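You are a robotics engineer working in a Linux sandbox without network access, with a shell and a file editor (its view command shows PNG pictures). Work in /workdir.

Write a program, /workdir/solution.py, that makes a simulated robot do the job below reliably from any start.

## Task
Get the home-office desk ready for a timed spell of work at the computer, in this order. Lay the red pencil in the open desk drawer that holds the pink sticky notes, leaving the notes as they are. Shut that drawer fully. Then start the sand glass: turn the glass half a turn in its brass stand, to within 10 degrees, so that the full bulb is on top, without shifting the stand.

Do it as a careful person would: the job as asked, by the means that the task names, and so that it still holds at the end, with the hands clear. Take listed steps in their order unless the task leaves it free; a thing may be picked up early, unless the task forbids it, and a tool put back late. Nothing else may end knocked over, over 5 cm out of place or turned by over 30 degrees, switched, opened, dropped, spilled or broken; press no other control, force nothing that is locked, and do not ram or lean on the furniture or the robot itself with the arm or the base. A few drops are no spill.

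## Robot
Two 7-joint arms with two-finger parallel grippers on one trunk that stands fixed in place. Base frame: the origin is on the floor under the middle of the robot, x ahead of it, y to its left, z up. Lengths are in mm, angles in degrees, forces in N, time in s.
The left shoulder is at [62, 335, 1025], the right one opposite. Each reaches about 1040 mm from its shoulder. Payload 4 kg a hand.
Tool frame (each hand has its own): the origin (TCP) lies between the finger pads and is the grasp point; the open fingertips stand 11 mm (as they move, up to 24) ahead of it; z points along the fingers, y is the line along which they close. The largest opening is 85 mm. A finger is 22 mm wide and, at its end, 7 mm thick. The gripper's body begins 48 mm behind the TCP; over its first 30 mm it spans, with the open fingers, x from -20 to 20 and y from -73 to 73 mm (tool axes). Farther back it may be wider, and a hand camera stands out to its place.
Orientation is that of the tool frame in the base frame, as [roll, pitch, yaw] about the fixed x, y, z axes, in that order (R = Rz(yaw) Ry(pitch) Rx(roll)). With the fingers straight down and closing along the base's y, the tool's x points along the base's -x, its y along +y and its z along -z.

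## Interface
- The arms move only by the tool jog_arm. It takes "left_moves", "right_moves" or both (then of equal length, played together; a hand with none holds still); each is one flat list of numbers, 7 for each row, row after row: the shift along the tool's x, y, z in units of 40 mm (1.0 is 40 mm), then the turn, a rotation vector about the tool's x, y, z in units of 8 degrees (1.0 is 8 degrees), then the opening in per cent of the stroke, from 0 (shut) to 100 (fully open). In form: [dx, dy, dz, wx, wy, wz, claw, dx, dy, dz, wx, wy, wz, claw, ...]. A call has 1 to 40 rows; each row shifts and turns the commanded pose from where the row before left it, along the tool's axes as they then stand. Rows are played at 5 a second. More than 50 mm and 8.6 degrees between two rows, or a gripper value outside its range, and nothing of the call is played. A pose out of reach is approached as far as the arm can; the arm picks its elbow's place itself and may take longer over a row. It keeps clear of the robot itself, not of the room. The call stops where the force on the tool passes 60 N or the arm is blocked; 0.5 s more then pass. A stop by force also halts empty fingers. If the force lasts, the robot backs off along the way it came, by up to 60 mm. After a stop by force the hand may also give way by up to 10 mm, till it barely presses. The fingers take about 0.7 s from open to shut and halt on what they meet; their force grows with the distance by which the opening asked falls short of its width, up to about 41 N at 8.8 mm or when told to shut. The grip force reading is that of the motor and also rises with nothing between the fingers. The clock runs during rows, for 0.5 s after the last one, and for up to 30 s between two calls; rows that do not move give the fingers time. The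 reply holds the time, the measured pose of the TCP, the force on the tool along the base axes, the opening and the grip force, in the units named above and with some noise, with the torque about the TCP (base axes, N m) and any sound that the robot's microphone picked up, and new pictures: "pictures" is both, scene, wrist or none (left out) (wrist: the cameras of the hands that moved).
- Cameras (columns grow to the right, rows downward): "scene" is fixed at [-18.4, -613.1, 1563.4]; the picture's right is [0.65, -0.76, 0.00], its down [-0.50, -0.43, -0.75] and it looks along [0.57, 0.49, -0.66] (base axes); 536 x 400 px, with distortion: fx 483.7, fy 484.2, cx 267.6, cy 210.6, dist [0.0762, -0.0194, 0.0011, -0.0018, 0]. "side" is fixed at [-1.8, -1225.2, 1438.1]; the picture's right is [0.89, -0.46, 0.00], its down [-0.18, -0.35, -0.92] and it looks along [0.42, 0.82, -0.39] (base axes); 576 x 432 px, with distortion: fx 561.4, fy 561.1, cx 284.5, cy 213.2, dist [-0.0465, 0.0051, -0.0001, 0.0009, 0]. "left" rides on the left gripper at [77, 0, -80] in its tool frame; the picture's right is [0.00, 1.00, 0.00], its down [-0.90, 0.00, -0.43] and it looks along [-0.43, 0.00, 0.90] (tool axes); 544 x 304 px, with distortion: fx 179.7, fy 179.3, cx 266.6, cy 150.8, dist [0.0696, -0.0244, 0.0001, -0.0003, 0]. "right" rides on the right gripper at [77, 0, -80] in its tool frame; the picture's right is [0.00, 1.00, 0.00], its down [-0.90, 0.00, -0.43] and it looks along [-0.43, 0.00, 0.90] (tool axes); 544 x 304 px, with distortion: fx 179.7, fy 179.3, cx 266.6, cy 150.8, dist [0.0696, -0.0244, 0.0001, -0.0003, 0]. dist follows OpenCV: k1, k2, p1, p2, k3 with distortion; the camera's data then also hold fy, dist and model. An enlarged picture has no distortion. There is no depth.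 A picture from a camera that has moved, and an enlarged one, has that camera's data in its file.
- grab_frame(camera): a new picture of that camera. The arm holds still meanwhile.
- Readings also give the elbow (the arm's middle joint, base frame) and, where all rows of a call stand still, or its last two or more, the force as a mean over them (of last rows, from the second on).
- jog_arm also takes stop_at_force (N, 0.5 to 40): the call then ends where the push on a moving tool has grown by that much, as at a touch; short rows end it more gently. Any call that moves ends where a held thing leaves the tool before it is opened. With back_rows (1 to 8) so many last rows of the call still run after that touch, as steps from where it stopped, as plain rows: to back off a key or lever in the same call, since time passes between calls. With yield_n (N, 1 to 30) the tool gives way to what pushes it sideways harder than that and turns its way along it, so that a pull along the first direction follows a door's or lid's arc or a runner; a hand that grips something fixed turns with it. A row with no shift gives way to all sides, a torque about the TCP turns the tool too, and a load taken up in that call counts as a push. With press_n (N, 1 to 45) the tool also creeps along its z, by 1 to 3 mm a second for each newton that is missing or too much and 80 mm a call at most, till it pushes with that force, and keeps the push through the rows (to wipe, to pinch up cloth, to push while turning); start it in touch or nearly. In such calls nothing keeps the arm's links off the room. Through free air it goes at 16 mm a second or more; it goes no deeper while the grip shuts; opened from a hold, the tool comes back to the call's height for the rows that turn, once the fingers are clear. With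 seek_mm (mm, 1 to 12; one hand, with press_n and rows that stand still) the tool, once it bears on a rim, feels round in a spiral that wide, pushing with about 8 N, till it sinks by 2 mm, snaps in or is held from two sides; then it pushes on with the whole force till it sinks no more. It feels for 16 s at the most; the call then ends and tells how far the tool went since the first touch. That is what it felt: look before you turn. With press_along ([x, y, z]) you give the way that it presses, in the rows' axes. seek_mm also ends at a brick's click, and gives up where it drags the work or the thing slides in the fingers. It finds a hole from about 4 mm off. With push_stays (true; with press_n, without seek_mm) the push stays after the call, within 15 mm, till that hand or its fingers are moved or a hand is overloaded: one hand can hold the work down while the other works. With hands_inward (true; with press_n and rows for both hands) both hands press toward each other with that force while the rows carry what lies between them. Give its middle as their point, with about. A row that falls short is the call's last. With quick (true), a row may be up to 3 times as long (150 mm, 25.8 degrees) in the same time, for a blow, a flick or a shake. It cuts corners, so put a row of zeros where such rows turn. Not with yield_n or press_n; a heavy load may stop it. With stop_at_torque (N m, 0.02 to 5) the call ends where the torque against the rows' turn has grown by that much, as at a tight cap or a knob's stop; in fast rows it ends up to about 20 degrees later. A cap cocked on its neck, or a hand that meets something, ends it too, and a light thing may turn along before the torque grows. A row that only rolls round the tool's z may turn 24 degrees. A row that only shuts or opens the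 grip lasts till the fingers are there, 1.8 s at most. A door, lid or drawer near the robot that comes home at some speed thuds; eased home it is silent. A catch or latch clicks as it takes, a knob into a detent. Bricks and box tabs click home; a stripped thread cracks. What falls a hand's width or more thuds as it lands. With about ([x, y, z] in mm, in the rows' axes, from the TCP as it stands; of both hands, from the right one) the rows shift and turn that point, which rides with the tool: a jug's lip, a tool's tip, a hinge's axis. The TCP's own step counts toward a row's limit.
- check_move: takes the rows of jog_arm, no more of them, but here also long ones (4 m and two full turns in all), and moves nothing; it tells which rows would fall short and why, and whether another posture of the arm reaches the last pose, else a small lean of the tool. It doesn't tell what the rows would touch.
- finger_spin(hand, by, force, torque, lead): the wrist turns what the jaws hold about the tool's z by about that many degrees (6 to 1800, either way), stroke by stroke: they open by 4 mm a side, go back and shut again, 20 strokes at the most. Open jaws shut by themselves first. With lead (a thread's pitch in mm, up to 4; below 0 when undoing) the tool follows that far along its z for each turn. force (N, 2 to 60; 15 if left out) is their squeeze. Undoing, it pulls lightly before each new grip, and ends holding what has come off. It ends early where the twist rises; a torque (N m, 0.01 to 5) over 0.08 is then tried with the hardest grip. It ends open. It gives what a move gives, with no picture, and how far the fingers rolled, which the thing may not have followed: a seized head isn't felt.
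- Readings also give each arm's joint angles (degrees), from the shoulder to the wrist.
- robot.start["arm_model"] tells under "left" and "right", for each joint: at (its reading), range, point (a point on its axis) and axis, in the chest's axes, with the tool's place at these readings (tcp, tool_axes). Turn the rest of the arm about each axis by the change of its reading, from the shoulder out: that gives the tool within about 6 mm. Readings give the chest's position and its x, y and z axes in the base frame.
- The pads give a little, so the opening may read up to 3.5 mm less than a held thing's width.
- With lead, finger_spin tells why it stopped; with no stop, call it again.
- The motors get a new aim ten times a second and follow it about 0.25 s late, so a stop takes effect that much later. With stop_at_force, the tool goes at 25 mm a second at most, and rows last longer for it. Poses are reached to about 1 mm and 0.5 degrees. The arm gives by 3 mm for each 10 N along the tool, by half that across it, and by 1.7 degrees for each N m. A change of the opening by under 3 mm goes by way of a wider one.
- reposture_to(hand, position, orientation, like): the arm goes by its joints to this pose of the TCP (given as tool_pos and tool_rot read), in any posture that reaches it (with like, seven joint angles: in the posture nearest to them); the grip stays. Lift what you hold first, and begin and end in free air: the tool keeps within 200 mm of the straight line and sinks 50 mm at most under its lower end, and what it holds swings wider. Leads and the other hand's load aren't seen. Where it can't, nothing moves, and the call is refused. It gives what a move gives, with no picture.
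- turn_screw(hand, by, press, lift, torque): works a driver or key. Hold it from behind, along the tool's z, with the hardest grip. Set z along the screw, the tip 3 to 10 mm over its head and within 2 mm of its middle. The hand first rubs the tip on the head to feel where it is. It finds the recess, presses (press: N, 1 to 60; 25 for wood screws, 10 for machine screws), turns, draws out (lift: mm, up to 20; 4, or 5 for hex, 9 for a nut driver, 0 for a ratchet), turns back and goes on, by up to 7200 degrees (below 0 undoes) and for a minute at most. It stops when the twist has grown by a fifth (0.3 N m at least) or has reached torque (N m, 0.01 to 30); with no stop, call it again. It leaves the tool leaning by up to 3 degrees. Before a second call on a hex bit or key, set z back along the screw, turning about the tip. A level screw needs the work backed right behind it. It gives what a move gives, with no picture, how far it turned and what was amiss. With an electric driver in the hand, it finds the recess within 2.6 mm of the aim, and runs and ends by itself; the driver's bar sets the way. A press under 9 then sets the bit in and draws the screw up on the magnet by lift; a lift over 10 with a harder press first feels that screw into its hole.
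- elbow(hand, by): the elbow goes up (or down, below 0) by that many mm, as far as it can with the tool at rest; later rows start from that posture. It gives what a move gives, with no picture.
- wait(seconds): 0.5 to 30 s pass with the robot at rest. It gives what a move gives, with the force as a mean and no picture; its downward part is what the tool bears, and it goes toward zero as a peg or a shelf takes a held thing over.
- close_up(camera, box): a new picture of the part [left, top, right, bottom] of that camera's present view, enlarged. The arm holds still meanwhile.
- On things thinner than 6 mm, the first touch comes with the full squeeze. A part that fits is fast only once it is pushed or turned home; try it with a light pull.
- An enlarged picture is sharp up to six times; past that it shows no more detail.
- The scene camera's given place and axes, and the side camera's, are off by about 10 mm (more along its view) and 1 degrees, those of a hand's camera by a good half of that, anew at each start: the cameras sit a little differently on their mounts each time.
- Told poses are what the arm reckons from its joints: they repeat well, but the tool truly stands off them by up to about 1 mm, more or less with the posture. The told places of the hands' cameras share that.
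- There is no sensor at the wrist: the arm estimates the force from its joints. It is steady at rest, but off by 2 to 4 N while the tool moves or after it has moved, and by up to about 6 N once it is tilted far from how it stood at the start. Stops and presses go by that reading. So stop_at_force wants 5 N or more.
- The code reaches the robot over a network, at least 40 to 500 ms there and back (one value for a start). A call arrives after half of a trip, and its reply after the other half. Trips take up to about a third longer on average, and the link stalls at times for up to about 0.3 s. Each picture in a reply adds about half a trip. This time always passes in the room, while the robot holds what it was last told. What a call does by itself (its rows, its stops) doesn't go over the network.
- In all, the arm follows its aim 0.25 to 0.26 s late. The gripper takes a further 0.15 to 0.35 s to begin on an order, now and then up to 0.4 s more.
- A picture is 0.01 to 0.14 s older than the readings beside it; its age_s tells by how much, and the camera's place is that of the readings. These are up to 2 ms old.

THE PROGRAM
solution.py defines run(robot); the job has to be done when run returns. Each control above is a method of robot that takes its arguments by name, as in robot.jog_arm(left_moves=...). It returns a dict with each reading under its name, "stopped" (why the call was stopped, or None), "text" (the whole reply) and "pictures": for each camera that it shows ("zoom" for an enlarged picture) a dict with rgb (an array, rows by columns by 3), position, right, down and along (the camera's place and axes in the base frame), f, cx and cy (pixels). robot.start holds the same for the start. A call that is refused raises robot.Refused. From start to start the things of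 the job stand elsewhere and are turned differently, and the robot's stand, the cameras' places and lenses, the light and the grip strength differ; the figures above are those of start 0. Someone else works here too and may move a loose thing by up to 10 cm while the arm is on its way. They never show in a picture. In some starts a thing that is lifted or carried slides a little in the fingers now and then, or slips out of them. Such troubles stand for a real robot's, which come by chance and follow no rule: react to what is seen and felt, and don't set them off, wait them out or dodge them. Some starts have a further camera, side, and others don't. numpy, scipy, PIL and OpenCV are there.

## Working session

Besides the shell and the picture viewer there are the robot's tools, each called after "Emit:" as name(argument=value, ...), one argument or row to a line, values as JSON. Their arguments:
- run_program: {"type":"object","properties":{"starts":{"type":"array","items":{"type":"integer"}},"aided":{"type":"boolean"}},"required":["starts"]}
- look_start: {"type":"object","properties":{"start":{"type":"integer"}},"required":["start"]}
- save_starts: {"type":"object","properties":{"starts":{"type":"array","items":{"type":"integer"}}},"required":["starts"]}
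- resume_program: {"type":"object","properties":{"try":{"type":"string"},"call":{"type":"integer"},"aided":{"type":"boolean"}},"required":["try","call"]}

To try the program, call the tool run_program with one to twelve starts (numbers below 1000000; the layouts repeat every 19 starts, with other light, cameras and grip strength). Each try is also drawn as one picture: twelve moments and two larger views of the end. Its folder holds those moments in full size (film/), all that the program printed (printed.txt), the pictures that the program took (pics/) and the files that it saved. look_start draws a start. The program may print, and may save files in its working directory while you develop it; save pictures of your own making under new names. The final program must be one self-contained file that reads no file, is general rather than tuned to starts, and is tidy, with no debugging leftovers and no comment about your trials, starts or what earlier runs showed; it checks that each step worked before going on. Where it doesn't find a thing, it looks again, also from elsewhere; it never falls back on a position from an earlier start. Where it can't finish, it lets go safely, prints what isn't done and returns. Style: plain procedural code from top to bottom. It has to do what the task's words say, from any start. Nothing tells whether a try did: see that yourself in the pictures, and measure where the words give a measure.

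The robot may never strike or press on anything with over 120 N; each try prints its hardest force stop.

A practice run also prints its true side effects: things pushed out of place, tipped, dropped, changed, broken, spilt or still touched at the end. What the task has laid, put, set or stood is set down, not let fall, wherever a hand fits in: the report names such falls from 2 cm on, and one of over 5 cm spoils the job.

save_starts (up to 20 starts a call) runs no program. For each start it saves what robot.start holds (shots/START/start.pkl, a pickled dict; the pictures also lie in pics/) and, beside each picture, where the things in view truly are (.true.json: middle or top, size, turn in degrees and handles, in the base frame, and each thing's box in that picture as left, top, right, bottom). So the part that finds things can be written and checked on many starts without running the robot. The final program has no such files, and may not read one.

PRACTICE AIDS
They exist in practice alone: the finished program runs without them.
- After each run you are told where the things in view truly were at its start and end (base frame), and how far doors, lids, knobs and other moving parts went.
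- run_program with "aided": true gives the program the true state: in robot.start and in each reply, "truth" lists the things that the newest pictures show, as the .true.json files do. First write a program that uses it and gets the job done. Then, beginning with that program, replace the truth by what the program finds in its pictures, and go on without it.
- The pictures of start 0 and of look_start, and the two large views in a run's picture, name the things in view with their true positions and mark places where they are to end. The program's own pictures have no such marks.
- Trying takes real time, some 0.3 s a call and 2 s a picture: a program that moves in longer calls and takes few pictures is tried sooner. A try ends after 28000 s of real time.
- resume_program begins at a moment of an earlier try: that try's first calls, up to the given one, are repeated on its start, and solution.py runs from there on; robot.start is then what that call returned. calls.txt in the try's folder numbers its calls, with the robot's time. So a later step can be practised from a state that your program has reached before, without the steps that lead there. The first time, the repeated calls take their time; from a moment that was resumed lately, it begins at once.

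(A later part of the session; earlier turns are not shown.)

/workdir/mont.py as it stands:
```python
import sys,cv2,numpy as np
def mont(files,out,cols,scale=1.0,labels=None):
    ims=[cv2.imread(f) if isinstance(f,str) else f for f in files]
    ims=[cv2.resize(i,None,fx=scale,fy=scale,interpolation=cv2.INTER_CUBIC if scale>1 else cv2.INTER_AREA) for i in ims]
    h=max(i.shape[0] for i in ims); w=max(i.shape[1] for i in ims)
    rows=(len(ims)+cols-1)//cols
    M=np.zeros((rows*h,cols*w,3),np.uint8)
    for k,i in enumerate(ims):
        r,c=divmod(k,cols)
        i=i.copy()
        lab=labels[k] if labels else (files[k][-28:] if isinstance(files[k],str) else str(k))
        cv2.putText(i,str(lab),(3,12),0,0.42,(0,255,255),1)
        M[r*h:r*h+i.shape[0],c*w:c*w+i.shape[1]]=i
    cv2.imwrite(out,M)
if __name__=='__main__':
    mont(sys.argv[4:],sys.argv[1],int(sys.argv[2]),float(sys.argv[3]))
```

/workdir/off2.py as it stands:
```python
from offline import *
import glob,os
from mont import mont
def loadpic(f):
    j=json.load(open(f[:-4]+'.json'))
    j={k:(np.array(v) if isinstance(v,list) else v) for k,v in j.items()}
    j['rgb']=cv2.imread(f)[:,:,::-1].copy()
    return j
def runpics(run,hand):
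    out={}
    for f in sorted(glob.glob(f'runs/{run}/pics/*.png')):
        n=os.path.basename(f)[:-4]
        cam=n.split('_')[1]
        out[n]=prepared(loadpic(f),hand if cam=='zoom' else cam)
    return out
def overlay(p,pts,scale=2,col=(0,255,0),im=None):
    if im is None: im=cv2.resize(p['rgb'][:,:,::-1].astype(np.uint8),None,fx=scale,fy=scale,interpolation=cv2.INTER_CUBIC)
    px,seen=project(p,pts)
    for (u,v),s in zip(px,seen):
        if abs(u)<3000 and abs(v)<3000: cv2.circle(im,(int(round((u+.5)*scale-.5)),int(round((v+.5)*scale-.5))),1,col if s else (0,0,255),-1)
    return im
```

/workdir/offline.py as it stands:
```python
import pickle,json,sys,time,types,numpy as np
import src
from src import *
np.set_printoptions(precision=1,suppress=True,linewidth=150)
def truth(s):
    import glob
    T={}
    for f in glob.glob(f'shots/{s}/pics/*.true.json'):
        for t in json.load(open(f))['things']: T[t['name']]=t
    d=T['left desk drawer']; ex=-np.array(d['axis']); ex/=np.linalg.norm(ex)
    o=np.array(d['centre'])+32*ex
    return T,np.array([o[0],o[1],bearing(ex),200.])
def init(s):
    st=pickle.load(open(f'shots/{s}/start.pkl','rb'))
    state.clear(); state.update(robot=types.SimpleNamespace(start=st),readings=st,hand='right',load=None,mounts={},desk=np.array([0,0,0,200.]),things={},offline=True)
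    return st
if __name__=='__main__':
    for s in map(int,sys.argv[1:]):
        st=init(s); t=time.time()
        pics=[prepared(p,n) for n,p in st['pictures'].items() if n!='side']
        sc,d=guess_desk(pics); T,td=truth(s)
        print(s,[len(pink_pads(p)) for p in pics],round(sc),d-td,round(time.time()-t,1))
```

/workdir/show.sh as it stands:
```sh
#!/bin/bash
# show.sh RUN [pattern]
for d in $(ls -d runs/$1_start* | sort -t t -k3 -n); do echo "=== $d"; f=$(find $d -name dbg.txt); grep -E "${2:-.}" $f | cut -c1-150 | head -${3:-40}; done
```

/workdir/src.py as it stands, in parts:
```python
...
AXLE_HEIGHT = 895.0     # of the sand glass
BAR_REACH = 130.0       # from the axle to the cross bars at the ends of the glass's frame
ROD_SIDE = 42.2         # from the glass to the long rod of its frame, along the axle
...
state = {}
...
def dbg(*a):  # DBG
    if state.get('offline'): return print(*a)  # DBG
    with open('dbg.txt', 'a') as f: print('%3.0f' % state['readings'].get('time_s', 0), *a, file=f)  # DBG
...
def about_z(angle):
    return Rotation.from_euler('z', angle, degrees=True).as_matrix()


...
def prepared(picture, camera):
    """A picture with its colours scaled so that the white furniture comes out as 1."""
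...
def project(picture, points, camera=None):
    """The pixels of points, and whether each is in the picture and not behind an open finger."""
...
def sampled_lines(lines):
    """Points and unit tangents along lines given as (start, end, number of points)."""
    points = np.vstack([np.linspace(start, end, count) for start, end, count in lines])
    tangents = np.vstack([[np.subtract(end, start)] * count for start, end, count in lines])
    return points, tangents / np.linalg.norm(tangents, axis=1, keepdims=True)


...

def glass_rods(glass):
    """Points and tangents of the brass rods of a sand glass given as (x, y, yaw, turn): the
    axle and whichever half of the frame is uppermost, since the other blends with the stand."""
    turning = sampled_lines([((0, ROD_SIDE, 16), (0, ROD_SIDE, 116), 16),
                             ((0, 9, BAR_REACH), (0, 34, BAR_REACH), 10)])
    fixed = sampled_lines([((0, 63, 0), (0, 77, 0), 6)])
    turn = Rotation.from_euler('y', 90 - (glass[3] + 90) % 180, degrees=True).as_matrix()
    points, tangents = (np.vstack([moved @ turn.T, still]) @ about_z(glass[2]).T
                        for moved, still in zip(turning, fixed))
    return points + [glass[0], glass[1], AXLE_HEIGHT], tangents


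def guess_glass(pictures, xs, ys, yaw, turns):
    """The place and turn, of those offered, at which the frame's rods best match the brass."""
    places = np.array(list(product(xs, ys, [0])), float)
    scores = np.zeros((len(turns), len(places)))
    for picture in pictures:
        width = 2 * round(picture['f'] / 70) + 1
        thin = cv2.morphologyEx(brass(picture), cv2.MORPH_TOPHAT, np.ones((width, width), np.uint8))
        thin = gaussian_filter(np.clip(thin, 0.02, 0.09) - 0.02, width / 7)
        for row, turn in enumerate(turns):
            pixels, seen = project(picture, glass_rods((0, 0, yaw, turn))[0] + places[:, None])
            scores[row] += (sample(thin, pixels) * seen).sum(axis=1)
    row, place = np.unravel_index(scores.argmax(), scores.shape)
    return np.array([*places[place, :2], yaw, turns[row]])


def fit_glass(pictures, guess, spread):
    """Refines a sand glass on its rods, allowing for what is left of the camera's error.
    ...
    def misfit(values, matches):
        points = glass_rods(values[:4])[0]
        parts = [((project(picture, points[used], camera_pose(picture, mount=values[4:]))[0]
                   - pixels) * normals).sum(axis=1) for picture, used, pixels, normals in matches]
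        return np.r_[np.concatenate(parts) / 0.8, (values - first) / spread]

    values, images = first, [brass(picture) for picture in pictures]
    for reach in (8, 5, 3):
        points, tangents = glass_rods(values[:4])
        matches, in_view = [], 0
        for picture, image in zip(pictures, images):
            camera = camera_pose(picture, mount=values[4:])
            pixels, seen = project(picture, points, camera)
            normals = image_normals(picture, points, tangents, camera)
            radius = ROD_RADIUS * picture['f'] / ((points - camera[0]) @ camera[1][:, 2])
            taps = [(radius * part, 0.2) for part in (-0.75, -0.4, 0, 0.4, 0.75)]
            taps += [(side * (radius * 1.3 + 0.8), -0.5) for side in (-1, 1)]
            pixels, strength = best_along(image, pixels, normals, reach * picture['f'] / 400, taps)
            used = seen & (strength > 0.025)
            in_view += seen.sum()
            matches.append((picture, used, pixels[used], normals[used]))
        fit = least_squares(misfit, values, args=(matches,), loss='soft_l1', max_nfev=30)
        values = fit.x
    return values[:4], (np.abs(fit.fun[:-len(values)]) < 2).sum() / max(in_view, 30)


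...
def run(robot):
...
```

Emit:
run_program(
  starts=[1007,2348,51234,77001,120455,333333,481516,999001],
)

```text
start 1007: the program ran to its end; ended at 178 s after 106 calls; force stops 0; side effects: none; picture: runs/015_start1007/film.png
truly, at the start (base frame, mm): pencil middle [547.0, -220.0, 754.0], turned -82.0 degrees; left desk drawer floor top [505.0, -247.0, 637.0], turned -90.0 degrees; left desk drawer middle [505.0, -247.0, 656.0], slid to 200.0 (shut 0.0, open 320.0); sand glass frame middle [904.0, -148.0, 895.0], turned to 0.0 degrees (shut 0.0, open 180.0)
truly, at the end (base frame, mm): pencil middle [661.0, -326.0, 641.0], turned -180.0 degrees; left desk drawer middle [705.0, -247.0, 656.0], slid to -0.0 (shut 0.0, open 320.0); sand glass frame middle [904.0, -148.0, 895.0], turned to 178.0 degrees (shut 0.0, open 180.0); potted succulent middle [836.0, -228.0, 810.0], turned -90.0 degrees; dishwasher start button middle [412.0, 546.0, 837.0], slid to -0.0 (shut 0.0, open 2.0); dishwasher power button middle [412.0, 606.0, 837.0], slid to -0.0 (shut 0.0, open 2.0); sand glass middle [904.0, -136.0, 828.0], turned -90.0 degrees; computer screen middle [912.0, -518.0, 1015.0], turned to -0.0 degrees (shut 0.0, open 18.0); dishwasher sign middle [416.0, 716.0, 738.0], turned -90.0 degrees; sticky notes middle [720.0, -166.0, 642.0], turned -73.0 degrees; sign slider middle [411.0, 754.0, 738.0], slid to -0.0 (shut 0.0, open 76.0); one key middle [706.0, -450.0, 761.0], slid to -0.0 (shut 0.0, open 2.0); esc key middle [726.0, -455.0, 761.0], slid to -0.0 (shut 0.0, open 2.0)
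truly, parts that move: left desk drawer slides from 0 (shut) to 320 (open) mm: 200 at the start, -0 to 200 on the way, -0 at the end; sand glass frame turns from 0 (shut) to 180 (open) degrees: 0 at the start, 0 to 178 on the way, 178 at the end; dishwasher start button slides from 0 (shut) to 2 (open) mm: -0 at the start, -0 to -0 on the way, -0 at the end; dishwasher power button slides from 0 (shut) to 2 (open) mm: -0 at the start, -0 to -0 on the way, -0 at the end; sign slider slides from 0 (shut) to 76 (open) mm: -0 at the start, -0 to -0 on the way, -0 at the end; ctrl key slides from 0 (shut) to 2 (open) mm: -0 at the start, -0 to -0 on the way, -0 at the end; alt key slides from 0 (shut) to 2 (open) mm: -0 at the start, -0 to -0 on the way, -0 at the end; shift key slides from 0 (shut) to 2 (open) mm: -0 at the start, -0 to -0 on the way, -0 at the end
The glass is turned by 178 degrees; its stand is 2 mm from where it was.
Done: the pencil is in the drawer, the drawer is shut and the sand glass runs.

start 2348: the program ran to its end; ended at 186 s after 106 calls; force stops 0; side effects: none; picture: runs/015_start2348/film.png
truly, at the start (base frame, mm): pencil middle [593.0, -213.0, 754.0], turned -90.0 degrees; left desk drawer floor top [405.0, -146.0, 637.0], turned -90.0 degrees; left desk drawer middle [405.0, -146.0, 656.0], slid to 200.0 (shut 0.0, open 320.0); sand glass frame middle [824.0, -72.0, 895.0], turned to 0.0 degrees (shut 0.0, open 180.0); ctrl key middle [524.0, -352.0, 761.0], slid to -0.0 (shut 0.0, open 2.0); alt key middle [524.0, -377.0, 761.0], slid to -0.0 (shut 0.0, open 2.0); shift key middle [544.0, -362.0, 761.0], slid to -0.0 (shut 0.0, open 2.0); caps key middle [565.0, -357.0, 761.0], slid to -0.0 (shut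 0.0, open 2.0); z key middle [544.0, -394.0, 761.0], slid to -0.0 (shut 0.0, open 2.0); a key middle [565.0, -384.0, 761.0], slid to -0.0 (shut 0.0, open 2.0); tab key middle [585.0, -355.0, 761.0], slid to -0.0 (shut 0.0, open 2.0); x key middle [544.0, -413.0, 761.0], slid to -0.0 (shut 0.0, open 2.0); s key middle [565.0, -403.0, 761.0], slid to -0.0 (shut 0.0, open 2.0); q key middle [585.0, -379.0, 761.0], slid to -0.0 (shut 0.0, open 2.0); one key middle [606.0, -350.0, 761.0], slid to -0.0 (shut 0.0, open 2.0); space key middle [524.0, -442.0, 761.0], slid to -0.0 (shut 0.0, open 2.0)
truly, at the end (base frame, mm): pencil middle [562.0, -226.0, 641.0], turned -180.0 degrees; left desk drawer middle [605.0, -146.0, 656.0], slid to -0.0 (shut 0.0, open 320.0); sand glass frame middle [824.0, -71.0, 895.0], turned to 177.7 degrees (shut 0.0, open 180.0); potted succulent middle [756.0, -153.0, 810.0], turned -90.0 degrees; sand glass middle [824.0, -59.0, 828.0], turned -88.0 degrees; computer screen middle [812.0, -418.0, 1015.0], turned to -0.0 degrees (shut 0.0, open 18.0); sticky notes middle [620.0, -65.0, 642.0], turned -73.0 degrees; esc key middle [626.0, -355.0, 761.0], slid to -0.0 (shut 0.0, open 2.0); one key middle [606.0, -350.0, 761.0], slid to -0.0 (shut 0.0, open 2.0); tab key middle [585.0, -355.0, 761.0], slid to -0.0 (shut 0.0, open 2.0); dishwasher sign middle [316.0, 816.0, 738.0], turned -90.0 degrees; two key middle [606.0, -369.0, 761.0], slid to -0.0 (shut 0.0, open 2.0); caps key middle [565.0, -357.0, 761.0], slid to -0.0 (shut 0.0, open 2.0)
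truly, parts that move: left desk drawer slides from 0 (shut) to 320 (open) mm: 200 at the start, -0 to 200 on the way, -0 at the end; sand glass frame turns from 0 (shut) to 180 (open) degrees: 0 at the start, 0 to 177.7 on the way, 177.7 at the end; ctrl key slides from 0 (shut) to 2 (open) mm: -0 at the start, -0 to -0 on the way, -0 at the end; alt key slides from 0 (shut) to 2 (open) mm: -0 at the start, -0 to -0 on the way, -0 at the end; shift key slides from 0 (shut) to 2 (open) mm: -0 at the start, -0 to -0 on the way, -0 at the end; caps key slides from 0 (shut) to 2 (open) mm: -0 at the start, -0 to -0 on the way, -0 at the end; z key slides from 0 (shut) to 2 (open) mm: -0 at the start, -0 to -0 on the way, -0 at the end; a key slides from 0 (shut) to 2 (open) mm: -0 at the start, -0 to -0 on the way, -0 at the end
The glass is turned by 178 degrees; its stand is 2 mm from where it was.
Done: the pencil is in the drawer, the drawer is shut and the sand glass runs.

start 51234: the program ran to its end; ended at 181 s after 119 calls; force stops 0; side effects: none; picture: runs/015_start51234/film.png
truly, at the start (base frame, mm): pencil middle [654.0, 25.0, 754.0], turned -26.0 degrees; left desk drawer floor top [455.0, -97.0, 637.0], turned -90.0 degrees; left desk drawer middle [455.0, -97.0, 656.0], slid to 200.0 (shut 0.0, open 320.0); sand glass frame middle [876.0, -23.0, 895.0], turned to 0.0 degrees (shut 0.0, open 180.0)
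truly, at the end (base frame, mm): pencil middle [626.0, -154.0, 641.0], turned 1.0 degrees; left desk drawer middle [655.0, -97.0, 656.0], slid to -0.0 (shut 0.0, open 320.0); sand glass frame middle [871.0, -22.0, 897.0], turned to 76.7 degrees (shut 0.0, open 180.0); dishwasher start button middle [362.0, 696.0, 837.0], slid to -0.0 (shut 0.0, open 2.0); dishwasher power button middle [362.0, 756.0, 837.0], slid to -0.0 (shut 0.0, open 2.0); potted succulent middle [806.0, -103.0, 810.0], turned -90.0 degrees; ctrl key middle [574.0, -302.0, 761.0], slid to -0.0 (shut 0.0, open 2.0); shift key middle [594.0, -312.0, 761.0], slid to -0.0 (shut 0.0, open 2.0); caps key middle [615.0, -307.0, 761.0], slid to -0.0 (shut 0.0, open 2.0); tab key middle [635.0, -305.0, 761.0], slid to -0.0 (shut 0.0, open 2.0); alt key middle [574.0, -327.0, 761.0], slid to -0.0 (shut 0.0, open 2.0)
truly, parts that move: left desk drawer slides from 0 (shut) to 320 (open) mm: 200 at the start, -0 to 200 on the way, -0 at the end; sand glass frame turns from 0 (shut) to 180 (open) degrees: 0 at the start, 0 to 76.7 on the way, 76.7 at the end; dishwasher start button slides from 0 (shut) to 2 (open) mm: -0 at the start, -0 to -0 on the way, -0 at the end; dishwasher power button slides from 0 (shut) to 2 (open) mm: -0 at the start, -0 to -0 on the way, -0 at the end; ctrl key slides from 0 (shut) to 2 (open) mm: -0 at the start, -0 to -0 on the way, -0 at the end; alt key slides from 0 (shut) to 2 (open) mm: -0 at the start, -0 to -0 on the way, -0 at the end; shift key slides from 0 (shut) to 2 (open) mm: -0 at the start, -0 to -0 on the way, -0 at the end; caps key slides from 0 (shut) to 2 (open) mm: -0 at the start, -0 to -0 on the way, -0 at the end
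Stopped: the sand glass could not be measured. Not done: turn the sand glass.

start 77001: the program ran to its end; ended at 207 s after 108 calls; force stops 0; side effects: none; picture: runs/015_start77001/film.png
truly, at the start (base frame, mm): pencil middle [665.0, 38.0, 754.0], turned -93.0 degrees; left desk drawer floor top [455.0, 3.0, 637.0], turned -90.0 degrees; left desk drawer middle [455.0, 3.0, 656.0], slid to 200.0 (shut 0.0, open 320.0); sand glass frame middle [854.0, 35.0, 895.0], turned to 0.0 degrees (shut 0.0, open 180.0); ctrl key middle [574.0, -202.0, 761.0], slid to -0.0 (shut 0.0, open 2.0); alt key middle [574.0, -227.0, 761.0], slid to -0.0 (shut 0.0, open 2.0); shift key middle [594.0, -212.0, 761.0], slid to -0.0 (shut 0.0, open 2.0); z key middle [594.0, -244.0, 761.0], slid to -0.0 (shut 0.0, open 2.0); caps key middle [615.0, -207.0, 761.0], slid to -0.0 (shut 0.0, open 2.0); x key middle [594.0, -263.0, 761.0], slid to -0.0 (shut 0.0, open 2.0); a key middle [615.0, -234.0, 761.0], slid to -0.0 (shut 0.0, open 2.0); space key middle [574.0, -292.0, 761.0], slid to -0.0 (shut 0.0, open 2.0); tab key middle [635.0, -205.0, 761.0], slid to -0.0 (shut 0.0, open 2.0); s key middle [615.0, -254.0, 761.0], slid to -0.0 (shut 0.0, open 2.0); c key middle [594.0, -283.0, 761.0], slid to -0.0 (shut 0.0, open 2.0); q key middle [635.0, -229.0, 761.0], slid to -0.0 (shut 0.0, open 2.0)
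truly, at the end (base frame, mm): pencil middle [623.0, -74.0, 641.0], turned 0.0 degrees; left desk drawer middle [655.0, 3.0, 656.0], slid to -0.0 (shut 0.0, open 320.0); sand glass frame middle [854.0, 35.0, 895.0], turned to 177.9 degrees (shut 0.0, open 180.0); potted succulent middle [786.0, -45.0, 810.0], turned -90.0 degrees; sand glass middle [854.0, 47.0, 828.0], turned -90.0 degrees; computer screen middle [862.0, -268.0, 1015.0], turned to -0.0 degrees (shut 0.0, open 18.0); esc key middle [676.0, -205.0, 761.0], slid to -0.0 (shut 0.0, open 2.0); one key middle [656.0, -200.0, 761.0], slid to -0.0 (shut 0.0, open 2.0); tab key middle [635.0, -205.0, 761.0], slid to -0.0 (shut 0.0, open 2.0); two key middle [656.0, -219.0, 761.0], slid to -0.0 (shut 0.0, open 2.0); caps key middle [615.0, -207.0, 761.0], slid to -0.0 (shut 0.0, open 2.0); function one key middle [676.0, -229.0, 761.0], slid to -0.0 (shut 0.0, open 2.0); sticky notes middle [670.0, 84.0, 642.0], turned -73.0 degrees; q key middle [635.0, -229.0, 761.0], slid to -0.0 (shut 0.0, open 2.0); shift key middle [594.0, -212.0, 761.0], slid to -0.0 (shut 0.0, open 2.0); ctrl key middle [574.0, -202.0, 761.0], slid to -0.0 (shut 0.0, open 2.0)
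truly, parts that move: left desk drawer slides from 0 (shut) to 320 (open) mm: 200 at the start, -0 to 200 on the way, -0 at the end; sand glass frame turns from 0 (shut) to 180 (open) degrees: 0 at the start, 0 to 177.9 on the way, 177.9 at the end; ctrl key slides from 0 (shut) to 2 (open) mm: -0 at the start, -0 to -0 on the way, -0 at the end; alt key slides from 0 (shut) to 2 (open) mm: -0 at the start, -0 to -0 on the way, -0 at the end; shift key slides from 0 (shut) to 2 (open) mm: -0 at the start, -0 to -0 on the way, -0 at the end; z key slides from 0 (shut) to 2 (open) mm: -0 at the start, -0 to -0 on the way, -0 at the end; caps key slides from 0 (shut) to 2 (open) mm: -0 at the start, -0 to -0 on the way, -0 at the end; x key slides from 0 (shut) to 2 (open) mm: -0 at the start, -0 to -0 on the way, -0 at the end
The glass is turned by 178 degrees; its stand is 1 mm from where it was.
Done: the pencil is in the drawer, the drawer is shut and the sand glass runs.

start 120455: the program ran to its end; ended at 253 s after 118 calls; force stops 0; side effects: none; picture: runs/015_start120455/film.png
truly, at the start (base frame, mm): pencil middle [584.0, 160.0, 754.0], turned 168.0 degrees; left desk drawer floor top [455.0, 103.0, 637.0], turned -90.0 degrees; left desk drawer middle [455.0, 103.0, 656.0], slid to 200.0 (shut 0.0, open 320.0); sand glass frame middle [854.0, 136.0, 895.0], turned to -0.0 degrees (shut 0.0, open 180.0); ctrl key middle [574.0, -102.0, 761.0], slid to -0.0 (shut 0.0, open 2.0); alt key middle [574.0, -127.0, 761.0], slid to -0.0 (shut 0.0, open 2.0); shift key middle [594.0, -112.0, 761.0], slid to -0.0 (shut 0.0, open 2.0); z key middle [594.0, -144.0, 761.0], slid to -0.0 (shut 0.0, open 2.0); space key middle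 [574.0, -192.0, 761.0], slid to -0.0 (shut 0.0, open 2.0); x key middle [594.0, -163.0, 761.0], slid to -0.0 (shut 0.0, open 2.0); caps key middle [615.0, -107.0, 761.0], slid to -0.0 (shut 0.0, open 2.0); a key middle [615.0, -134.0, 761.0], slid to -0.0 (shut 0.0, open 2.0); c key middle [594.0, -183.0, 761.0], slid to -0.0 (shut 0.0, open 2.0); s key middle [615.0, -154.0, 761.0], slid to -0.0 (shut 0.0, open 2.0); v key middle [594.0, -202.0, 761.0], slid to -0.0 (shut 0.0, open 2.0); d key middle [615.0, -173.0, 761.0], slid to -0.0 (shut 0.0, open 2.0)
truly, at the end (base frame, mm): pencil middle [609.0, 25.0, 641.0], turned 180.0 degrees; left desk drawer middle [655.0, 103.0, 656.0], slid to -0.0 (shut 0.0, open 320.0); sand glass frame middle [854.0, 135.0, 895.0], turned to 176.4 degrees (shut 0.0, open 180.0); potted succulent middle [786.0, 54.0, 810.0], turned -90.0 degrees; sand glass middle [854.0, 147.0, 828.0], turned -90.0 degrees; computer screen middle [862.0, -168.0, 1015.0], turned to -0.0 degrees (shut 0.0, open 18.0); esc key middle [676.0, -105.0, 761.0], slid to -0.0 (shut 0.0, open 2.0); one key middle [656.0, -100.0, 761.0], slid to -0.0 (shut 0.0, open 2.0); tab key middle [635.0, -105.0, 761.0], slid to -0.0 (shut 0.0, open 2.0); two key middle [656.0, -119.0, 761.0], slid to -0.0 (shut 0.0, open 2.0); caps key middle [615.0, -107.0, 761.0], slid to -0.0 (shut 0.0, open 2.0); function one key middle [676.0, -129.0, 761.0], slid to -0.0 (shut 0.0, open 2.0); q key middle [635.0, -129.0, 761.0], slid to -0.0 (shut 0.0, open 2.0); shift key middle [594.0, -112.0, 761.0], slid to -0.0 (shut 0.0, open 2.0); sticky notes middle [670.0, 184.0, 642.0], turned -73.0 degrees; ctrl key middle [574.0, -102.0, 761.0], slid to -0.0 (shut 0.0, open 2.0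)
truly, parts that move: left desk drawer slides from 0 (shut) to 320 (open) mm: 200 at the start, -0 to 200 on the way, -0 at the end; sand glass frame turns from 0 (shut) to 180 (open) degrees: -0 at the start, -0 to 176.4 on the way, 176.4 at the end; ctrl key slides from 0 (shut) to 2 (open) mm: -0 at the start, -0 to -0 on the way, -0 at the end; alt key slides from 0 (shut) to 2 (open) mm: -0 at the start, -0 to -0 on the way, -0 at the end; shift key slides from 0 (shut) to 2 (open) mm: -0 at the start, -0 to -0 on the way, -0 at the end; z key slides from 0 (shut) to 2 (open) mm: -0 at the start, -0 to -0 on the way, -0 at the end; space key slides from 0 (shut) to 2 (open) mm: -0 at the start, -0 to -0 on the way, -0 at the end; x key slides from 0 (shut) to 2 (open) mm: -0 at the start, -0 to -0 on the way, -0 at the end
The glass is turned by 176 degrees; its stand is 2 mm from where it was.
Done: the pencil is in the drawer, the drawer is shut and the sand glass runs.

start 333333: the program ran to its end; ended at 207 s after 106 calls; force stops 0; side effects: none; picture: runs/015_start333333/film.png
truly, at the start (base frame, mm): pencil middle [801.0, -99.0, 754.0], turned -107.0 degrees; left desk drawer floor top [555.0, -97.0, 637.0], turned -90.0 degrees; left desk drawer middle [555.0, -97.0, 656.0], slid to 200.0 (shut 0.0, open 320.0); sand glass frame middle [954.0, -65.0, 895.0], turned to 0.0 degrees (shut 0.0, open 180.0)
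truly, at the end (base frame, mm): pencil middle [753.0, -173.0, 641.0], turned -179.0 degrees; left desk drawer middle [755.0, -97.0, 656.0], slid to -0.0 (shut 0.0, open 320.0); sand glass frame middle [954.0, -65.0, 895.0], turned to 177.4 degrees (shut 0.0, open 180.0); potted succulent middle [886.0, -145.0, 810.0], turned -90.0 degrees; sand glass middle [954.0, -53.0, 828.0], turned -90.0 degrees; dishwasher start button middle [462.0, 696.0, 837.0], slid to -0.0 (shut 0.0, open 2.0); computer screen middle [962.0, -368.0, 1015.0], turned to -0.0 degrees (shut 0.0, open 18.0); dishwasher power button middle [462.0, 756.0, 837.0], slid to -0.0 (shut 0.0, open 2.0); esc key middle [776.0, -305.0, 761.0], slid to -0.0 (shut 0.0, open 2.0); one key middle [756.0, -300.0, 761.0], slid to -0.0 (shut 0.0, open 2.0); tab key middle [735.0, -305.0, 761.0], slid to -0.0 (shut 0.0, open 2.0); two key middle [756.0, -319.0, 761.0], slid to -0.0 (shut 0.0, open 2.0); caps key middle [715.0, -307.0, 761.0], slid to -0.0 (shut 0.0, open 2.0); function one key middle [776.0, -329.0, 761.0], slid to -0.0 (shut 0.0, open 2.0); q key middle [735.0, -329.0, 761.0], slid to -0.0 (shut 0.0, open 2.0); shift key middle [694.0, -312.0, 761.0], slid to -0.0 (shut 0.0, open 2.0)
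truly, parts that move: left desk drawer slides from 0 (shut) to 320 (open) mm: 200 at the start, -0 to 200 on the way, -0 at the end; sand glass frame turns from 0 (shut) to 180 (open) degrees: 0 at the start, 0 to 177.4 on the way, 177.4 at the end; dishwasher start button slides from 0 (shut) to 2 (open) mm: -0 at the start, -0 to -0 on the way, -0 at the end; dishwasher power button slides from 0 (shut) to 2 (open) mm: -0 at the start, -0 to -0 on the way, -0 at the end; ctrl key slides from 0 (shut) to 2 (open) mm: -0 at the start, -0 to -0 on the way, -0 at the end; alt key slides from 0 (shut) to 2 (open) mm: -0 at the start, -0 to -0 on the way, -0 at the end; shift key slides from 0 (shut) to 2 (open) mm: -0 at the start, -0 to -0 on the way, -0 at the end; caps key slides from 0 (shut) to 2 (open) mm: -0 at the start, -0 to -0 on the way, -0 at the end
The glass is turned by 177 degrees; its stand is 0 mm from where it was.
Done: the pencil is in the drawer, the drawer is shut and the sand glass runs.

start 481516: the program ran to its end; ended at 172 s after 106 calls; force stops 0; side effects: none; picture: runs/015_start481516/film.png
truly, at the start (base frame, mm): pencil middle [729.0, -130.0, 754.0], turned -9.0 degrees; left desk drawer floor top [555.0, -97.0, 637.0], turned -90.0 degrees; left desk drawer middle [555.0, -97.0, 656.0], slid to 200.0 (shut 0.0, open 320.0); sand glass frame middle [976.0, -23.0, 895.0], turned to 0.0 degrees (shut 0.0, open 180.0)
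truly, at the end (base frame, mm): pencil middle [725.0, -173.0, 641.0], turned 0.0 degrees; left desk drawer middle [755.0, -97.0, 656.0], slid to -0.0 (shut 0.0, open 320.0); sand glass frame middle [976.0, -21.0, 895.0], turned to 177.5 degrees (shut 0.0, open 180.0); potted succulent middle [906.0, -103.0, 810.0], turned -90.0 degrees; sand glass middle [976.0, -9.0, 828.0], turned -88.0 degrees; dishwasher start button middle [462.0, 696.0, 837.0], slid to -0.0 (shut 0.0, open 2.0); dishwasher power button middle [462.0, 756.0, 837.0], slid to -0.0 (shut 0.0, open 2.0); computer screen middle [962.0, -368.0, 1015.0], turned to -0.0 degrees (shut 0.0, open 18.0); sticky notes middle [770.0, -16.0, 642.0], turned -73.0 degrees; esc key middle [776.0, -305.0, 761.0], slid to -0.0 (shut 0.0, open 2.0); one key middle [756.0, -300.0, 761.0], slid to -0.0 (shut 0.0, open 2.0); tab key middle [735.0, -305.0, 761.0], slid to -0.0 (shut 0.0, open 2.0); two key middle [756.0, -319.0, 761.0], slid to -0.0 (shut 0.0, open 2.0); caps key middle [715.0, -307.0, 761.0], slid to -0.0 (shut 0.0, open 2.0); function one key middle [776.0, -329.0, 761.0], slid to -0.0 (shut 0.0, open 2.0)
truly, parts that move: left desk drawer slides from 0 (shut) to 320 (open) mm: 200 at the start, -0 to 200 on the way, -0 at the end; sand glass frame turns from 0 (shut) to 180 (open) degrees: 0 at the start, 0 to 177.5 on the way, 177.5 at the end; dishwasher start button slides from 0 (shut) to 2 (open) mm: -0 at the start, -0 to -0 on the way, -0 at the end; dishwasher power button slides from 0 (shut) to 2 (open) mm: -0 at the start, -0 to -0 on the way, -0 at the end; ctrl key slides from 0 (shut) to 2 (open) mm: -0 at the start, -0 to -0 on the way, -0 at the end; alt key slides from 0 (shut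) to 2 (open) mm: -0 at the start, -0 to -0 on the way, -0 at the end; shift key slides from 0 (shut) to 2 (open) mm: -0 at the start, -0 to -0 on the way, -0 at the end; caps key slides from 0 (shut) to 2 (open) mm: -0 at the start, -0 to -0 on the way, -0 at the end
The glass is turned by 178 degrees; its stand is 2 mm from where it was.
Done: the pencil is in the drawer, the drawer is shut and the sand glass runs.

start 999001: the program ran to its end; ended at 189 s after 106 calls; force stops 0; side effects: none; picture: runs/015_start999001/film.png
truly, at the start (base frame, mm): pencil middle [547.0, -220.0, 754.0], turned -82.0 degrees; left desk drawer floor top [505.0, -247.0, 637.0], turned -90.0 degrees; left desk drawer middle [505.0, -247.0, 656.0], slid to 200.0 (shut 0.0, open 320.0); sand glass frame middle [904.0, -148.0, 895.0], turned to 0.0 degrees (shut 0.0, open 180.0)
truly, at the end (base frame, mm): pencil middle [660.0, -326.0, 641.0], turned -179.0 degrees; left desk drawer middle [705.0, -247.0, 656.0], slid to -0.0 (shut 0.0, open 320.0); sand glass frame middle [904.0, -148.0, 895.0], turned to 176.6 degrees (shut 0.0, open 180.0); potted succulent middle [836.0, -228.0, 810.0], turned -90.0 degrees; dishwasher start button middle [412.0, 546.0, 837.0], slid to -0.0 (shut 0.0, open 2.0); dishwasher power button middle [412.0, 606.0, 837.0], slid to -0.0 (shut 0.0, open 2.0); sand glass middle [904.0, -136.0, 828.0], turned -90.0 degrees; dishwasher sign middle [416.0, 716.0, 738.0], turned -90.0 degrees; computer screen middle [912.0, -518.0, 1015.0], turned to -0.0 degrees (shut 0.0, open 18.0); sticky notes middle [720.0, -166.0, 642.0], turned -73.0 degrees; sign slider middle [411.0, 754.0, 738.0], slid to -0.0 (shut 0.0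, open 76.0); one key middle [706.0, -450.0, 761.0], slid to -0.0 (shut 0.0, open 2.0); esc key middle [726.0, -455.0, 761.0], slid to -0.0 (shut 0.0, open 2.0)
truly, parts that move: left desk drawer slides from 0 (shut) to 320 (open) mm: 200 at the start, -0 to 200 on the way, -0 at the end; sand glass frame turns from 0 (shut) to 180 (open) degrees: 0 at the start, 0 to 176.6 on the way, 176.6 at the end; dishwasher start button slides from 0 (shut) to 2 (open) mm: -0 at the start, -0 to -0 on the way, -0 at the end; dishwasher power button slides from 0 (shut) to 2 (open) mm: -0 at the start, -0 to -0 on the way, -0 at the end; sign slider slides from 0 (shut) to 76 (open) mm: -0 at the start, -0 to -0 on the way, -0 at the end; ctrl key slides from 0 (shut) to 2 (open) mm: -0 at the start, -0 to -0 on the way, -0 at the end; alt key slides from 0 (shut) to 2 (open) mm: -0 at the start, -0 to -0 on the way, -0 at the end; shift key slides from 0 (shut) to 2 (open) mm: -0 at the start, -0 to -0 on the way, -0 at the end
The glass is turned by 176 degrees; its stand is 2 mm from where it was.
Done: the pencil is in the drawer, the drawer is shut and the sand glass runs.
```

```bash
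cd /workdir && grep -A30 "reached" runs/015_start51234/dbg.txt | cut -c1-150; grep -h "glass \[" runs/01[235]*/dbg.txt | grep base | sed 's/base.*//' | awk '{print $(NF-1), $NF}' | tr -d ']' | sort -n | awk '{printf "%s:%s ", $1,$2}'; ./show.sh 015 "ARM|STOP|CHECK|UNWIND|refused|slide" | grep -v ===; ls runs/015_start51234/pics/*.png | xargs -n1 basename | tr '\n' ' '
```

```text
101   reached 1.5 [-3.5, -0.8, 1.0]
109    short by [ 0.2  0.5 -2. ] [43.5, 54.2, 47.3, 115.9, -159.0, 74.8, 138.0]
115 glass [391.1  73.2   0.1   0.1] 0.93 base [877.2 -24.    0. ] true None None
115   plant rel [[-74.0, -81.0]]
115   stroke on_bar -6 78 (0, 60, 35.3, 677)
147 glass [372.3  95.2   0.9  25.1] 0.38 base [858.5  -2.    0. ] true None None
153 spot glass [407.7  81.1   0.   58.5] 0.47
153   plant rel [[-89.0, -87.0]]
161 glass [393.4  93.9  11.7  26.9] 0.28 base [879.5  -3.4   0. ] true None None
165 spot glass [406.5  88.6   0.1  58.1] 0.53
165   plant rel [[-87.0, -94.0]]
173 glass [403.3  98.1  10.4  28. ] 0.3 base [889.4   0.8   0. ] true None None
177 spot glass [404.5  84.4  -0.   58.1] 0.53
177   plant rel [[-86.0, -91.0]]
-0.2:0.88 -0.2:0.96 -0.1:0.92 -0.1:0.93 -0.1:0.95 0.1:0.88 0.1:0.92 0.1:0.93 0.1:0.93 0.1:0.93 0.2:0.88 0.2:0.94 0.3: 0.3:0.9 0.4:0.89 0.4:0.93 0.4:0.94 0.5:0.93 0.61: 0.91: 0.94: 0.94: 0.95: 0.97: 25.1:0.38 26.9:0.28 78.3:0.8 79.9:0.68 79.9:0.7 80.1:0.62 80.2:0.61 80.2:0.64 80.2:0.67 80.3:0.68 80.4:0.62 80.5:0.68 80.7:0.53 80.7:0.64 80.8:0.56 80.9:0.68 81.2:0.59 81.3:0.6 81.3:0.61 81.4:0.57 81.5:0.7 81.7:0.57 175.6:0.93 176.3:0.88 176.4:0.95 176.6:0.93 176.7:0.95 176.8:0.9 177.2:0.93 177.3:0.95 177.4:0.95 177.5:0.93 177.6:0.94 177.6:0.95 177.8:0.88 177.8:0.93 177.9:0.92 177.9:0.95 178.2:0.91 178.2:0.98 178.3:0.9 178.4:0.94 178.8:0.94  60   slide [ -2. -25.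 -81.]
 66   slide [ 12. -11.]
 59   slide [-14. -51.]
 68   slide [   3.  -83. -154.]
 87    CHECK left hand would fall short: row 2 (row 2: the arm would meet the robot's body; short by 27.0 mm and 11.0 degrees; another posture of the 
 87    UNWIND [82.0, 44.3, 45.4, 113.0, -70.8, 28.0, 9.6]
 96   slide [ 12. -11. -82.]
 64   slide [ 10. -12.]
 57   slide [-18. -88.]
 63   slide [ 10. -13. -84.]
000_left.png 000_right.png 000_scene.png 000_side.png 006_right.png 010_right.png 014_right.png 017_right.png 021_right.png 024_right.png 030_right.png 033_right.png 040_right.png 053_right.png 067_right.png 071_right.png 072_zoom.png 075_right.png 076_zoom.png 080_right.png 081_zoom.png 096_right.png 097_zoom.png 100_right.png 101_zoom.png 104_right.png 105_zoom.png 109_right.png 112_right.png 113_zoom.png 117_right.png 118_zoom.png 121_right.png 122_zoom.png 126_right.png 129_right.png 130_zoom.png 133_right.png 134_zoom.png 137_right.png 138_zoom.png 142_right.png 
```

```bash
cd /workdir && cat > t12.py <<'E'
from off2 import *
import sys,re
def load(run):
    d='runs/'+run; s=int(run.split('start')[1]); txt=open(d+'/dbg.txt').read()
    m=re.search(r'desk \[([^\]]*)\] mount \[([^\]]*)\]',txt)
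    fs=[os.path.basename(x)[:-4] for x in sorted(glob.glob(d+'/pics/*.png')) if not os.path.basename(x).startswith('000')]
    hand=[f for f in fs if 'zoom' not in f][-1].split('_')[1]
    init(s%19); state['hand']=hand
    state['desk']=np.array(m.group(1).split(),float); state['mounts'][hand]=np.array(m.group(2).split(),float)
    z=[i for i,f in enumerate(fs) if 'zoom' in f]
    sets=[]
    for k in range(0,len(z),3):
        names=[fs[i-1] for i in z[k:k+3]]+[fs[i] for i in z[k:k+3]]
        sets.append([prepared(loadpic(f'{d}/pics/{n}.png'),hand) for n in names])
    gl=[np.array(g.split(),float) for g in re.findall(r'\d glass \[([^\]]*)\]',txt)]
    return sets,gl
if __name__=='__main__':
    sets,gl=load(sys.argv[1]); print(gl)
    g=gl[0].copy(); g[3]=float(sys.argv[3]); g[0]+=float(sys.argv[4])
    for i,p in enumerate(sets[int(sys.argv[2])]):
        im=overlay(p,glass_rods(g)[0],1)
        cv2.imwrite(f'v/o{i}.png',im)
E
python3 t12.py 015_start51234 1 76.7 -6 && python3 mont.py v/a.png 3 1 v/o[0-5].png
```

```text
[array([391.1,  73.2,   0.1,   0.1]), array([372.3,  95.2,   0.9,  25.1]), array([393.4,  93.9,  11.7,  26.9]), array([403.3,  98.1,  10.4,  28. ])]
```

View /workdir/v/a.png

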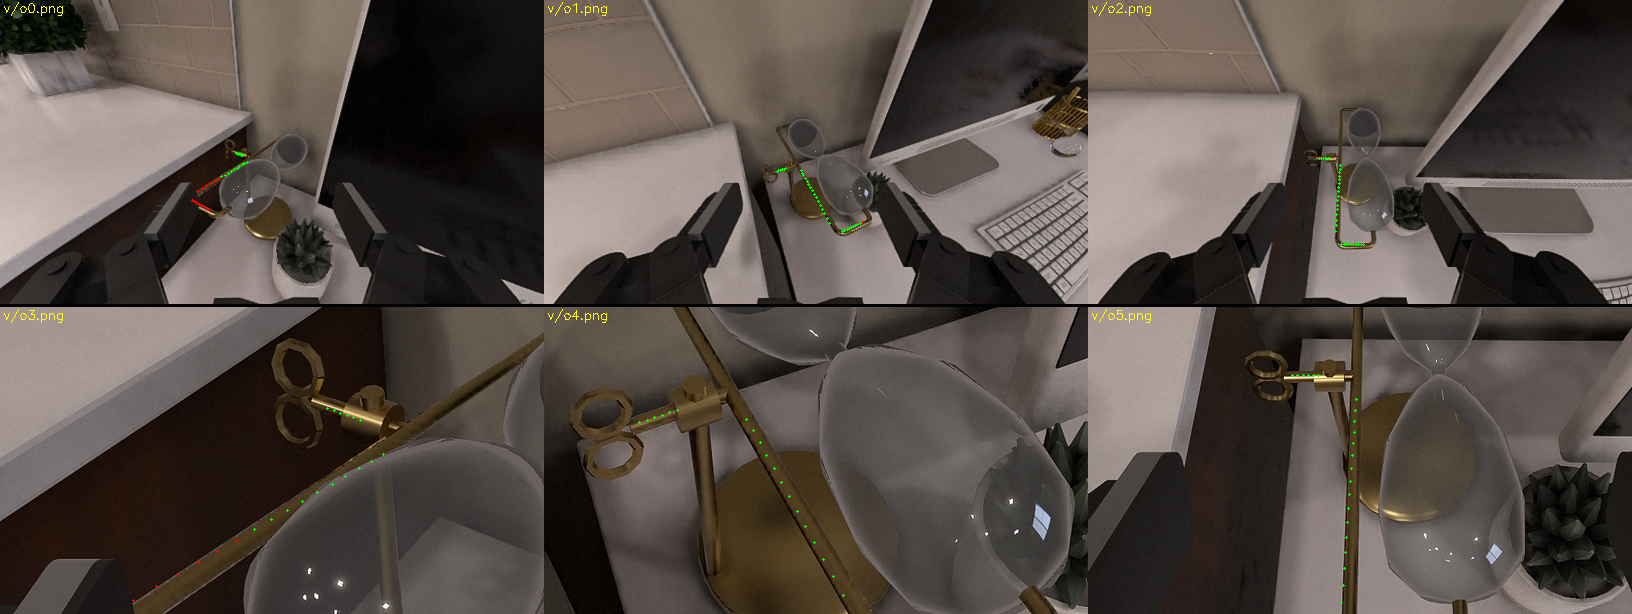

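```bash
cd /workdir && cp src.py src_v1.py && python3 - <<'E'
s=open('src.py').read()
old=s[s.index("def glass_rods(glass):"):s.index("def guess_glass(")]
new='''def glass_rods(glass):
    """Points and tangents of the brass rods of a sand glass given as (x, y, yaw, turn), and
    which of the points are of use: those that hang low blend with the stand."""
    turning = sampled_lines([line for end in (1, -1) for line in (
        ((0, ROD_SIDE, 16 * end), (0, ROD_SIDE, 116 * end), 16),
        ((0, 9, BAR_REACH * end), (0, 34, BAR_REACH * end), 10))])
    fixed = sampled_lines([((0, 63, 0), (0, 77, 0), 6)])
    turn = Rotation.from_euler('y', -glass[3], degrees=True).as_matrix()
    points, tangents = (np.vstack([moved @ turn.T, still]) @ about_z(glass[2]).T
                        for moved, still in zip(turning, fixed))
    high = points[:, 2] > -0.6 * np.hypot(points[:, 0], points[:, 2]) - 1
    return points + [glass[0], glass[1], AXLE_HEIGHT], tangents, high


'''
s=s.replace(old,new)
s=s.replace("""            pixels, seen = project(picture, glass_rods((0, 0, yaw, turn))[0] + places[:, None])
""","""            points, _, high = glass_rods((0, 0, yaw, turn))
            pixels, seen = project(picture, points[high] + places[:, None])
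""")
s=s.replace("""        points, tangents = glass_rods(values[:4])
""","""        points, tangents, high = glass_rods(values[:4])
""")
s=s.replace("""            used = seen & (strength > 0.025)
            in_view += seen.sum()
""","""            used = seen & high & (strength > 0.025)
            in_view += (seen & high).sum()
""")
open('src.py','w').write(s)
E
cat > t13.py <<'E'
from t12 import *
for d in sorted(glob.glob('runs/0*_start*')):
    run=os.path.basename(d)
    if int(run[:3])<9 or not os.path.exists(d+'/dbg.txt') or 'on_bar' not in open(d+'/dbg.txt').read() or 'agree' not in open(d+'/dbg.txt').read(): continue
    sets,gl=load(run); out=''
    for k,(pics,turn) in enumerate(zip(sets[:3],(0,58.5,153))):
        if '51234' in run and k==2: continue
        x,y,yaw,_=gl[0]; near=np.arange(-18,19,3)
        g=guess_glass(pics,x+near,y+near,yaw,turn+np.arange(-88,89,2))
        g,a=fit_glass(pics,g,[20,20,2,10])
        out+=' | %s %.2f (%.1f)'%(np.round(g-[x,y,0,0],1),a,gl[k][3])
    print(run[4:],out)
E
time python3 t13.py
```

```text
start19  | [-0.  -0.  -0.1  0.2] 0.88 (0.2) | [-0.1  0.  -0.3 78.2] 0.68 (80.7) | [ -0.2   1.1   0.5 178. ] 0.90 (177.9)
start20  | [-0.  -0.2 -0.3  0.1] 0.94 (0.1) | [-2.2  2.   0.4 77.6] 0.69 (80.0) | [  1.3   2.1   1.9 173.1] 0.93 (173.1)
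start22  | [-0.1  0.2  0.3  0.1] 0.91 (0.2) | [-0.7  1.7 -0.3 78.4] 0.71 (80.1) | [  0.5   0.5   0.5 178.2] 0.92 (178.2)
start24  | [-0.   0.2 -0.1  0.2] 0.93 (0.2) | [-0.7  2.2 -0.3 78. ] 0.68 (78.6) | [ -0.6   0.7  -0.2 178. ] 0.94 (178.0)
start27  | [-0.  -0.2 -0.   0. ] 0.91 (0.0) | [ 0.9  0.4  0.1 79.6] 0.73 (80.2) | [  0.3  -1.1  -0.4 176.4] 0.94 (176.5)
start28  | [0.1 0.2 0.4 0.1] 0.90 (0.1) | [-0.7  2.6 -0.1 78.7] 0.72 (80.2) | [ -1.1   1.8  -0.2 178.8] 0.90 (178.8)
start29  | [-0.1  0.2 -0.7  0.1] 0.92 (0.1) | [-4.8  2.2  1.6 78. ] 0.70 (79.4) | [  0.9   1.5   1.9 170.6] 0.93 (170.7)
start31  | [ 0.1 -0.2  0.4  0.2] 0.88 (0.1) | [-0.2 -0.2 -0.1 78.8] 0.70 (80.9) | [ -1.5   1.   -0.2 176.7] 0.90 (176.8)
start32  | [0.1 0.1 1.2 0.3] 0.94 (0.2) | [-0.1 -0.4  0.2 78.6] 0.71 (80.3) | [  0.2   0.8   1.6 177.6] 0.95 (177.6)
start33  | [ 0.   0.1  0.7 -0.1] 0.96 (-0.2) | [-0.3  2.7  0.3 78.5] 0.70 (80.4) | [ -1.3   1.3   0.5 177.9] 0.95 (177.9)
start34  | [ 0.  -0.2  0.3  0.3] 0.90 (0.3) | [-1.9  1.4 -0.5 78.5] 0.72 (80.2) | [ -1.7   0.5   0.1 178.2] 0.91 (178.2)
start36  | [-0.   0.2  0.2 -0. ] 0.94 (-0.0) | [-1.8  3.  -0.1 78.5] 0.71 (81.3) | [ -1.4   0.9   0.6 178.8] 0.94 (178.8)
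start37  | [ 0.  -0.3 -0.5  0.4] 0.93 (0.4) | [-5.6  1.2  1.6 78.9] 0.74 (80.7) | [ -0.    2.2   1.5 177.2] 0.93 (177.2)
start40  | [0.  0.3 1.1 0.4] 0.89 (0.4) | [-0.9 -0.5  0.1 78.6] 0.70 (80.8) | [ -0.5   0.5   0.5 178.3] 0.90 (178.3)
start23  | [ 0.  -0.1  0.5  0. ] 0.97 (0.0) | [ 0.6 -1.7 -0.2 77.9] 0.82 (78.3) | [ -0.2  -2.1   0.  178.3] 0.98 (178.2)
start26  | [-0.1 -0.   0.  -0.1] 0.94 (-0.1) | [ 0.2  2.1 -0.2 78.6] 0.71 (79.9) | [  1.2   1.6   0.3 176.7] 0.95 (176.7)
start30  | [-0.   0.  -0.2  0.1] 0.93 (0.1) | [-4.5  0.6  1.3 78.7] 0.67 (81.3) | [  0.1   1.6   2.  176.6] 0.93 (176.6)
start35  | [ 0.1  0.1 -0.2  0. ] 0.95 (0.0) | [ 0.1  1.6 -0.2 78.4] 0.71 (79.9) | [  0.3   0.6   0.  177.4] 0.95 (177.4)
start39  | [ 0.1  0.3  0.7 -0. ] 0.91 (-0.0) | [-3.5  1.9  0.8 78.9] 0.71 (80.2) | [ -0.    2.2   2.5 177.8] 0.93 (177.8)
start48  | [-0.  -0.2 -0.3 -0.1] 0.92 (-0.1) | [-5.5 -0.2  1.2 79.7] 0.67 (81.4) | [  1.7   1.4   2.  175.6] 0.93 (175.6)
start49  | [ 0.1 -0.4 -0.3  0.5] 0.93 (0.5) | [-4.5 -0.5  1.3 79.9] 0.67 (81.7) | [  0.   -0.    2.  177.4] 0.93 (177.5)
start1007  | [-0.2 -0.7  0.5  0.1] 0.84 (0.2) | [-0.7  1.1 -0.  78.9] 0.68 (81.2) | [ -1.6   0.9   0.2 177.8] 0.88 (177.8)
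start120455  | [ 0.1  0.2  0.5 -0.1] 0.93 (-0.1) | [ 0.3  0.4  0.3 78.6] 0.73 (80.1) | [ -0.2  -1.6  -0.3 176.4] 0.95 (176.4)
start2348  | [-0.2  0.2 -0.3  0. ] 0.93 (0.1) | [-3.8  1.5  1.1 79.2] 0.71 (80.5) | [  0.1   2.    1.9 177.9] 0.92 (177.9)
start333333  | [-0.  -0.2 -0.2 -0.1] 0.94 (-0.0) | [-0.2  1.3 -0.2 78.5] 0.74 (80.2) | [ -0.2   0.3  -0.1 177.3] 0.95 (177.3)
start481516  | [ 0.1 -0.   0.7  0.1] 0.92 (0.1) | [-5.7  3.3  1.7 79.2] 0.67 (80.7) | [ -0.2   1.6   2.  177.6] 0.94 (177.6)
start51234  | [0.  0.1 0.1 0.1] 0.93 (0.1) | [-6.   1.5  2.1 78.5] 0.70 (25.1)
start77001  | [-0.   0.1  0.5  0.4] 0.94 (0.4) | [-1.5 -0.2 -0.2 78.8] 0.71 (81.5) | [ -0.4  -0.6   0.5 178.4] 0.94 (178.4)
start999001  | [ 0.2 -0.3  0.9 -0.1] 0.89 (-0.2) | [ 1.1 -1.8 -0.1 78.9] 0.69 (81.0) | [  0.5  -1.8   0.5 176.1] 0.87 (176.3)
real	1m46.469s
user	1m45.860s
sys	0m0.364s
```

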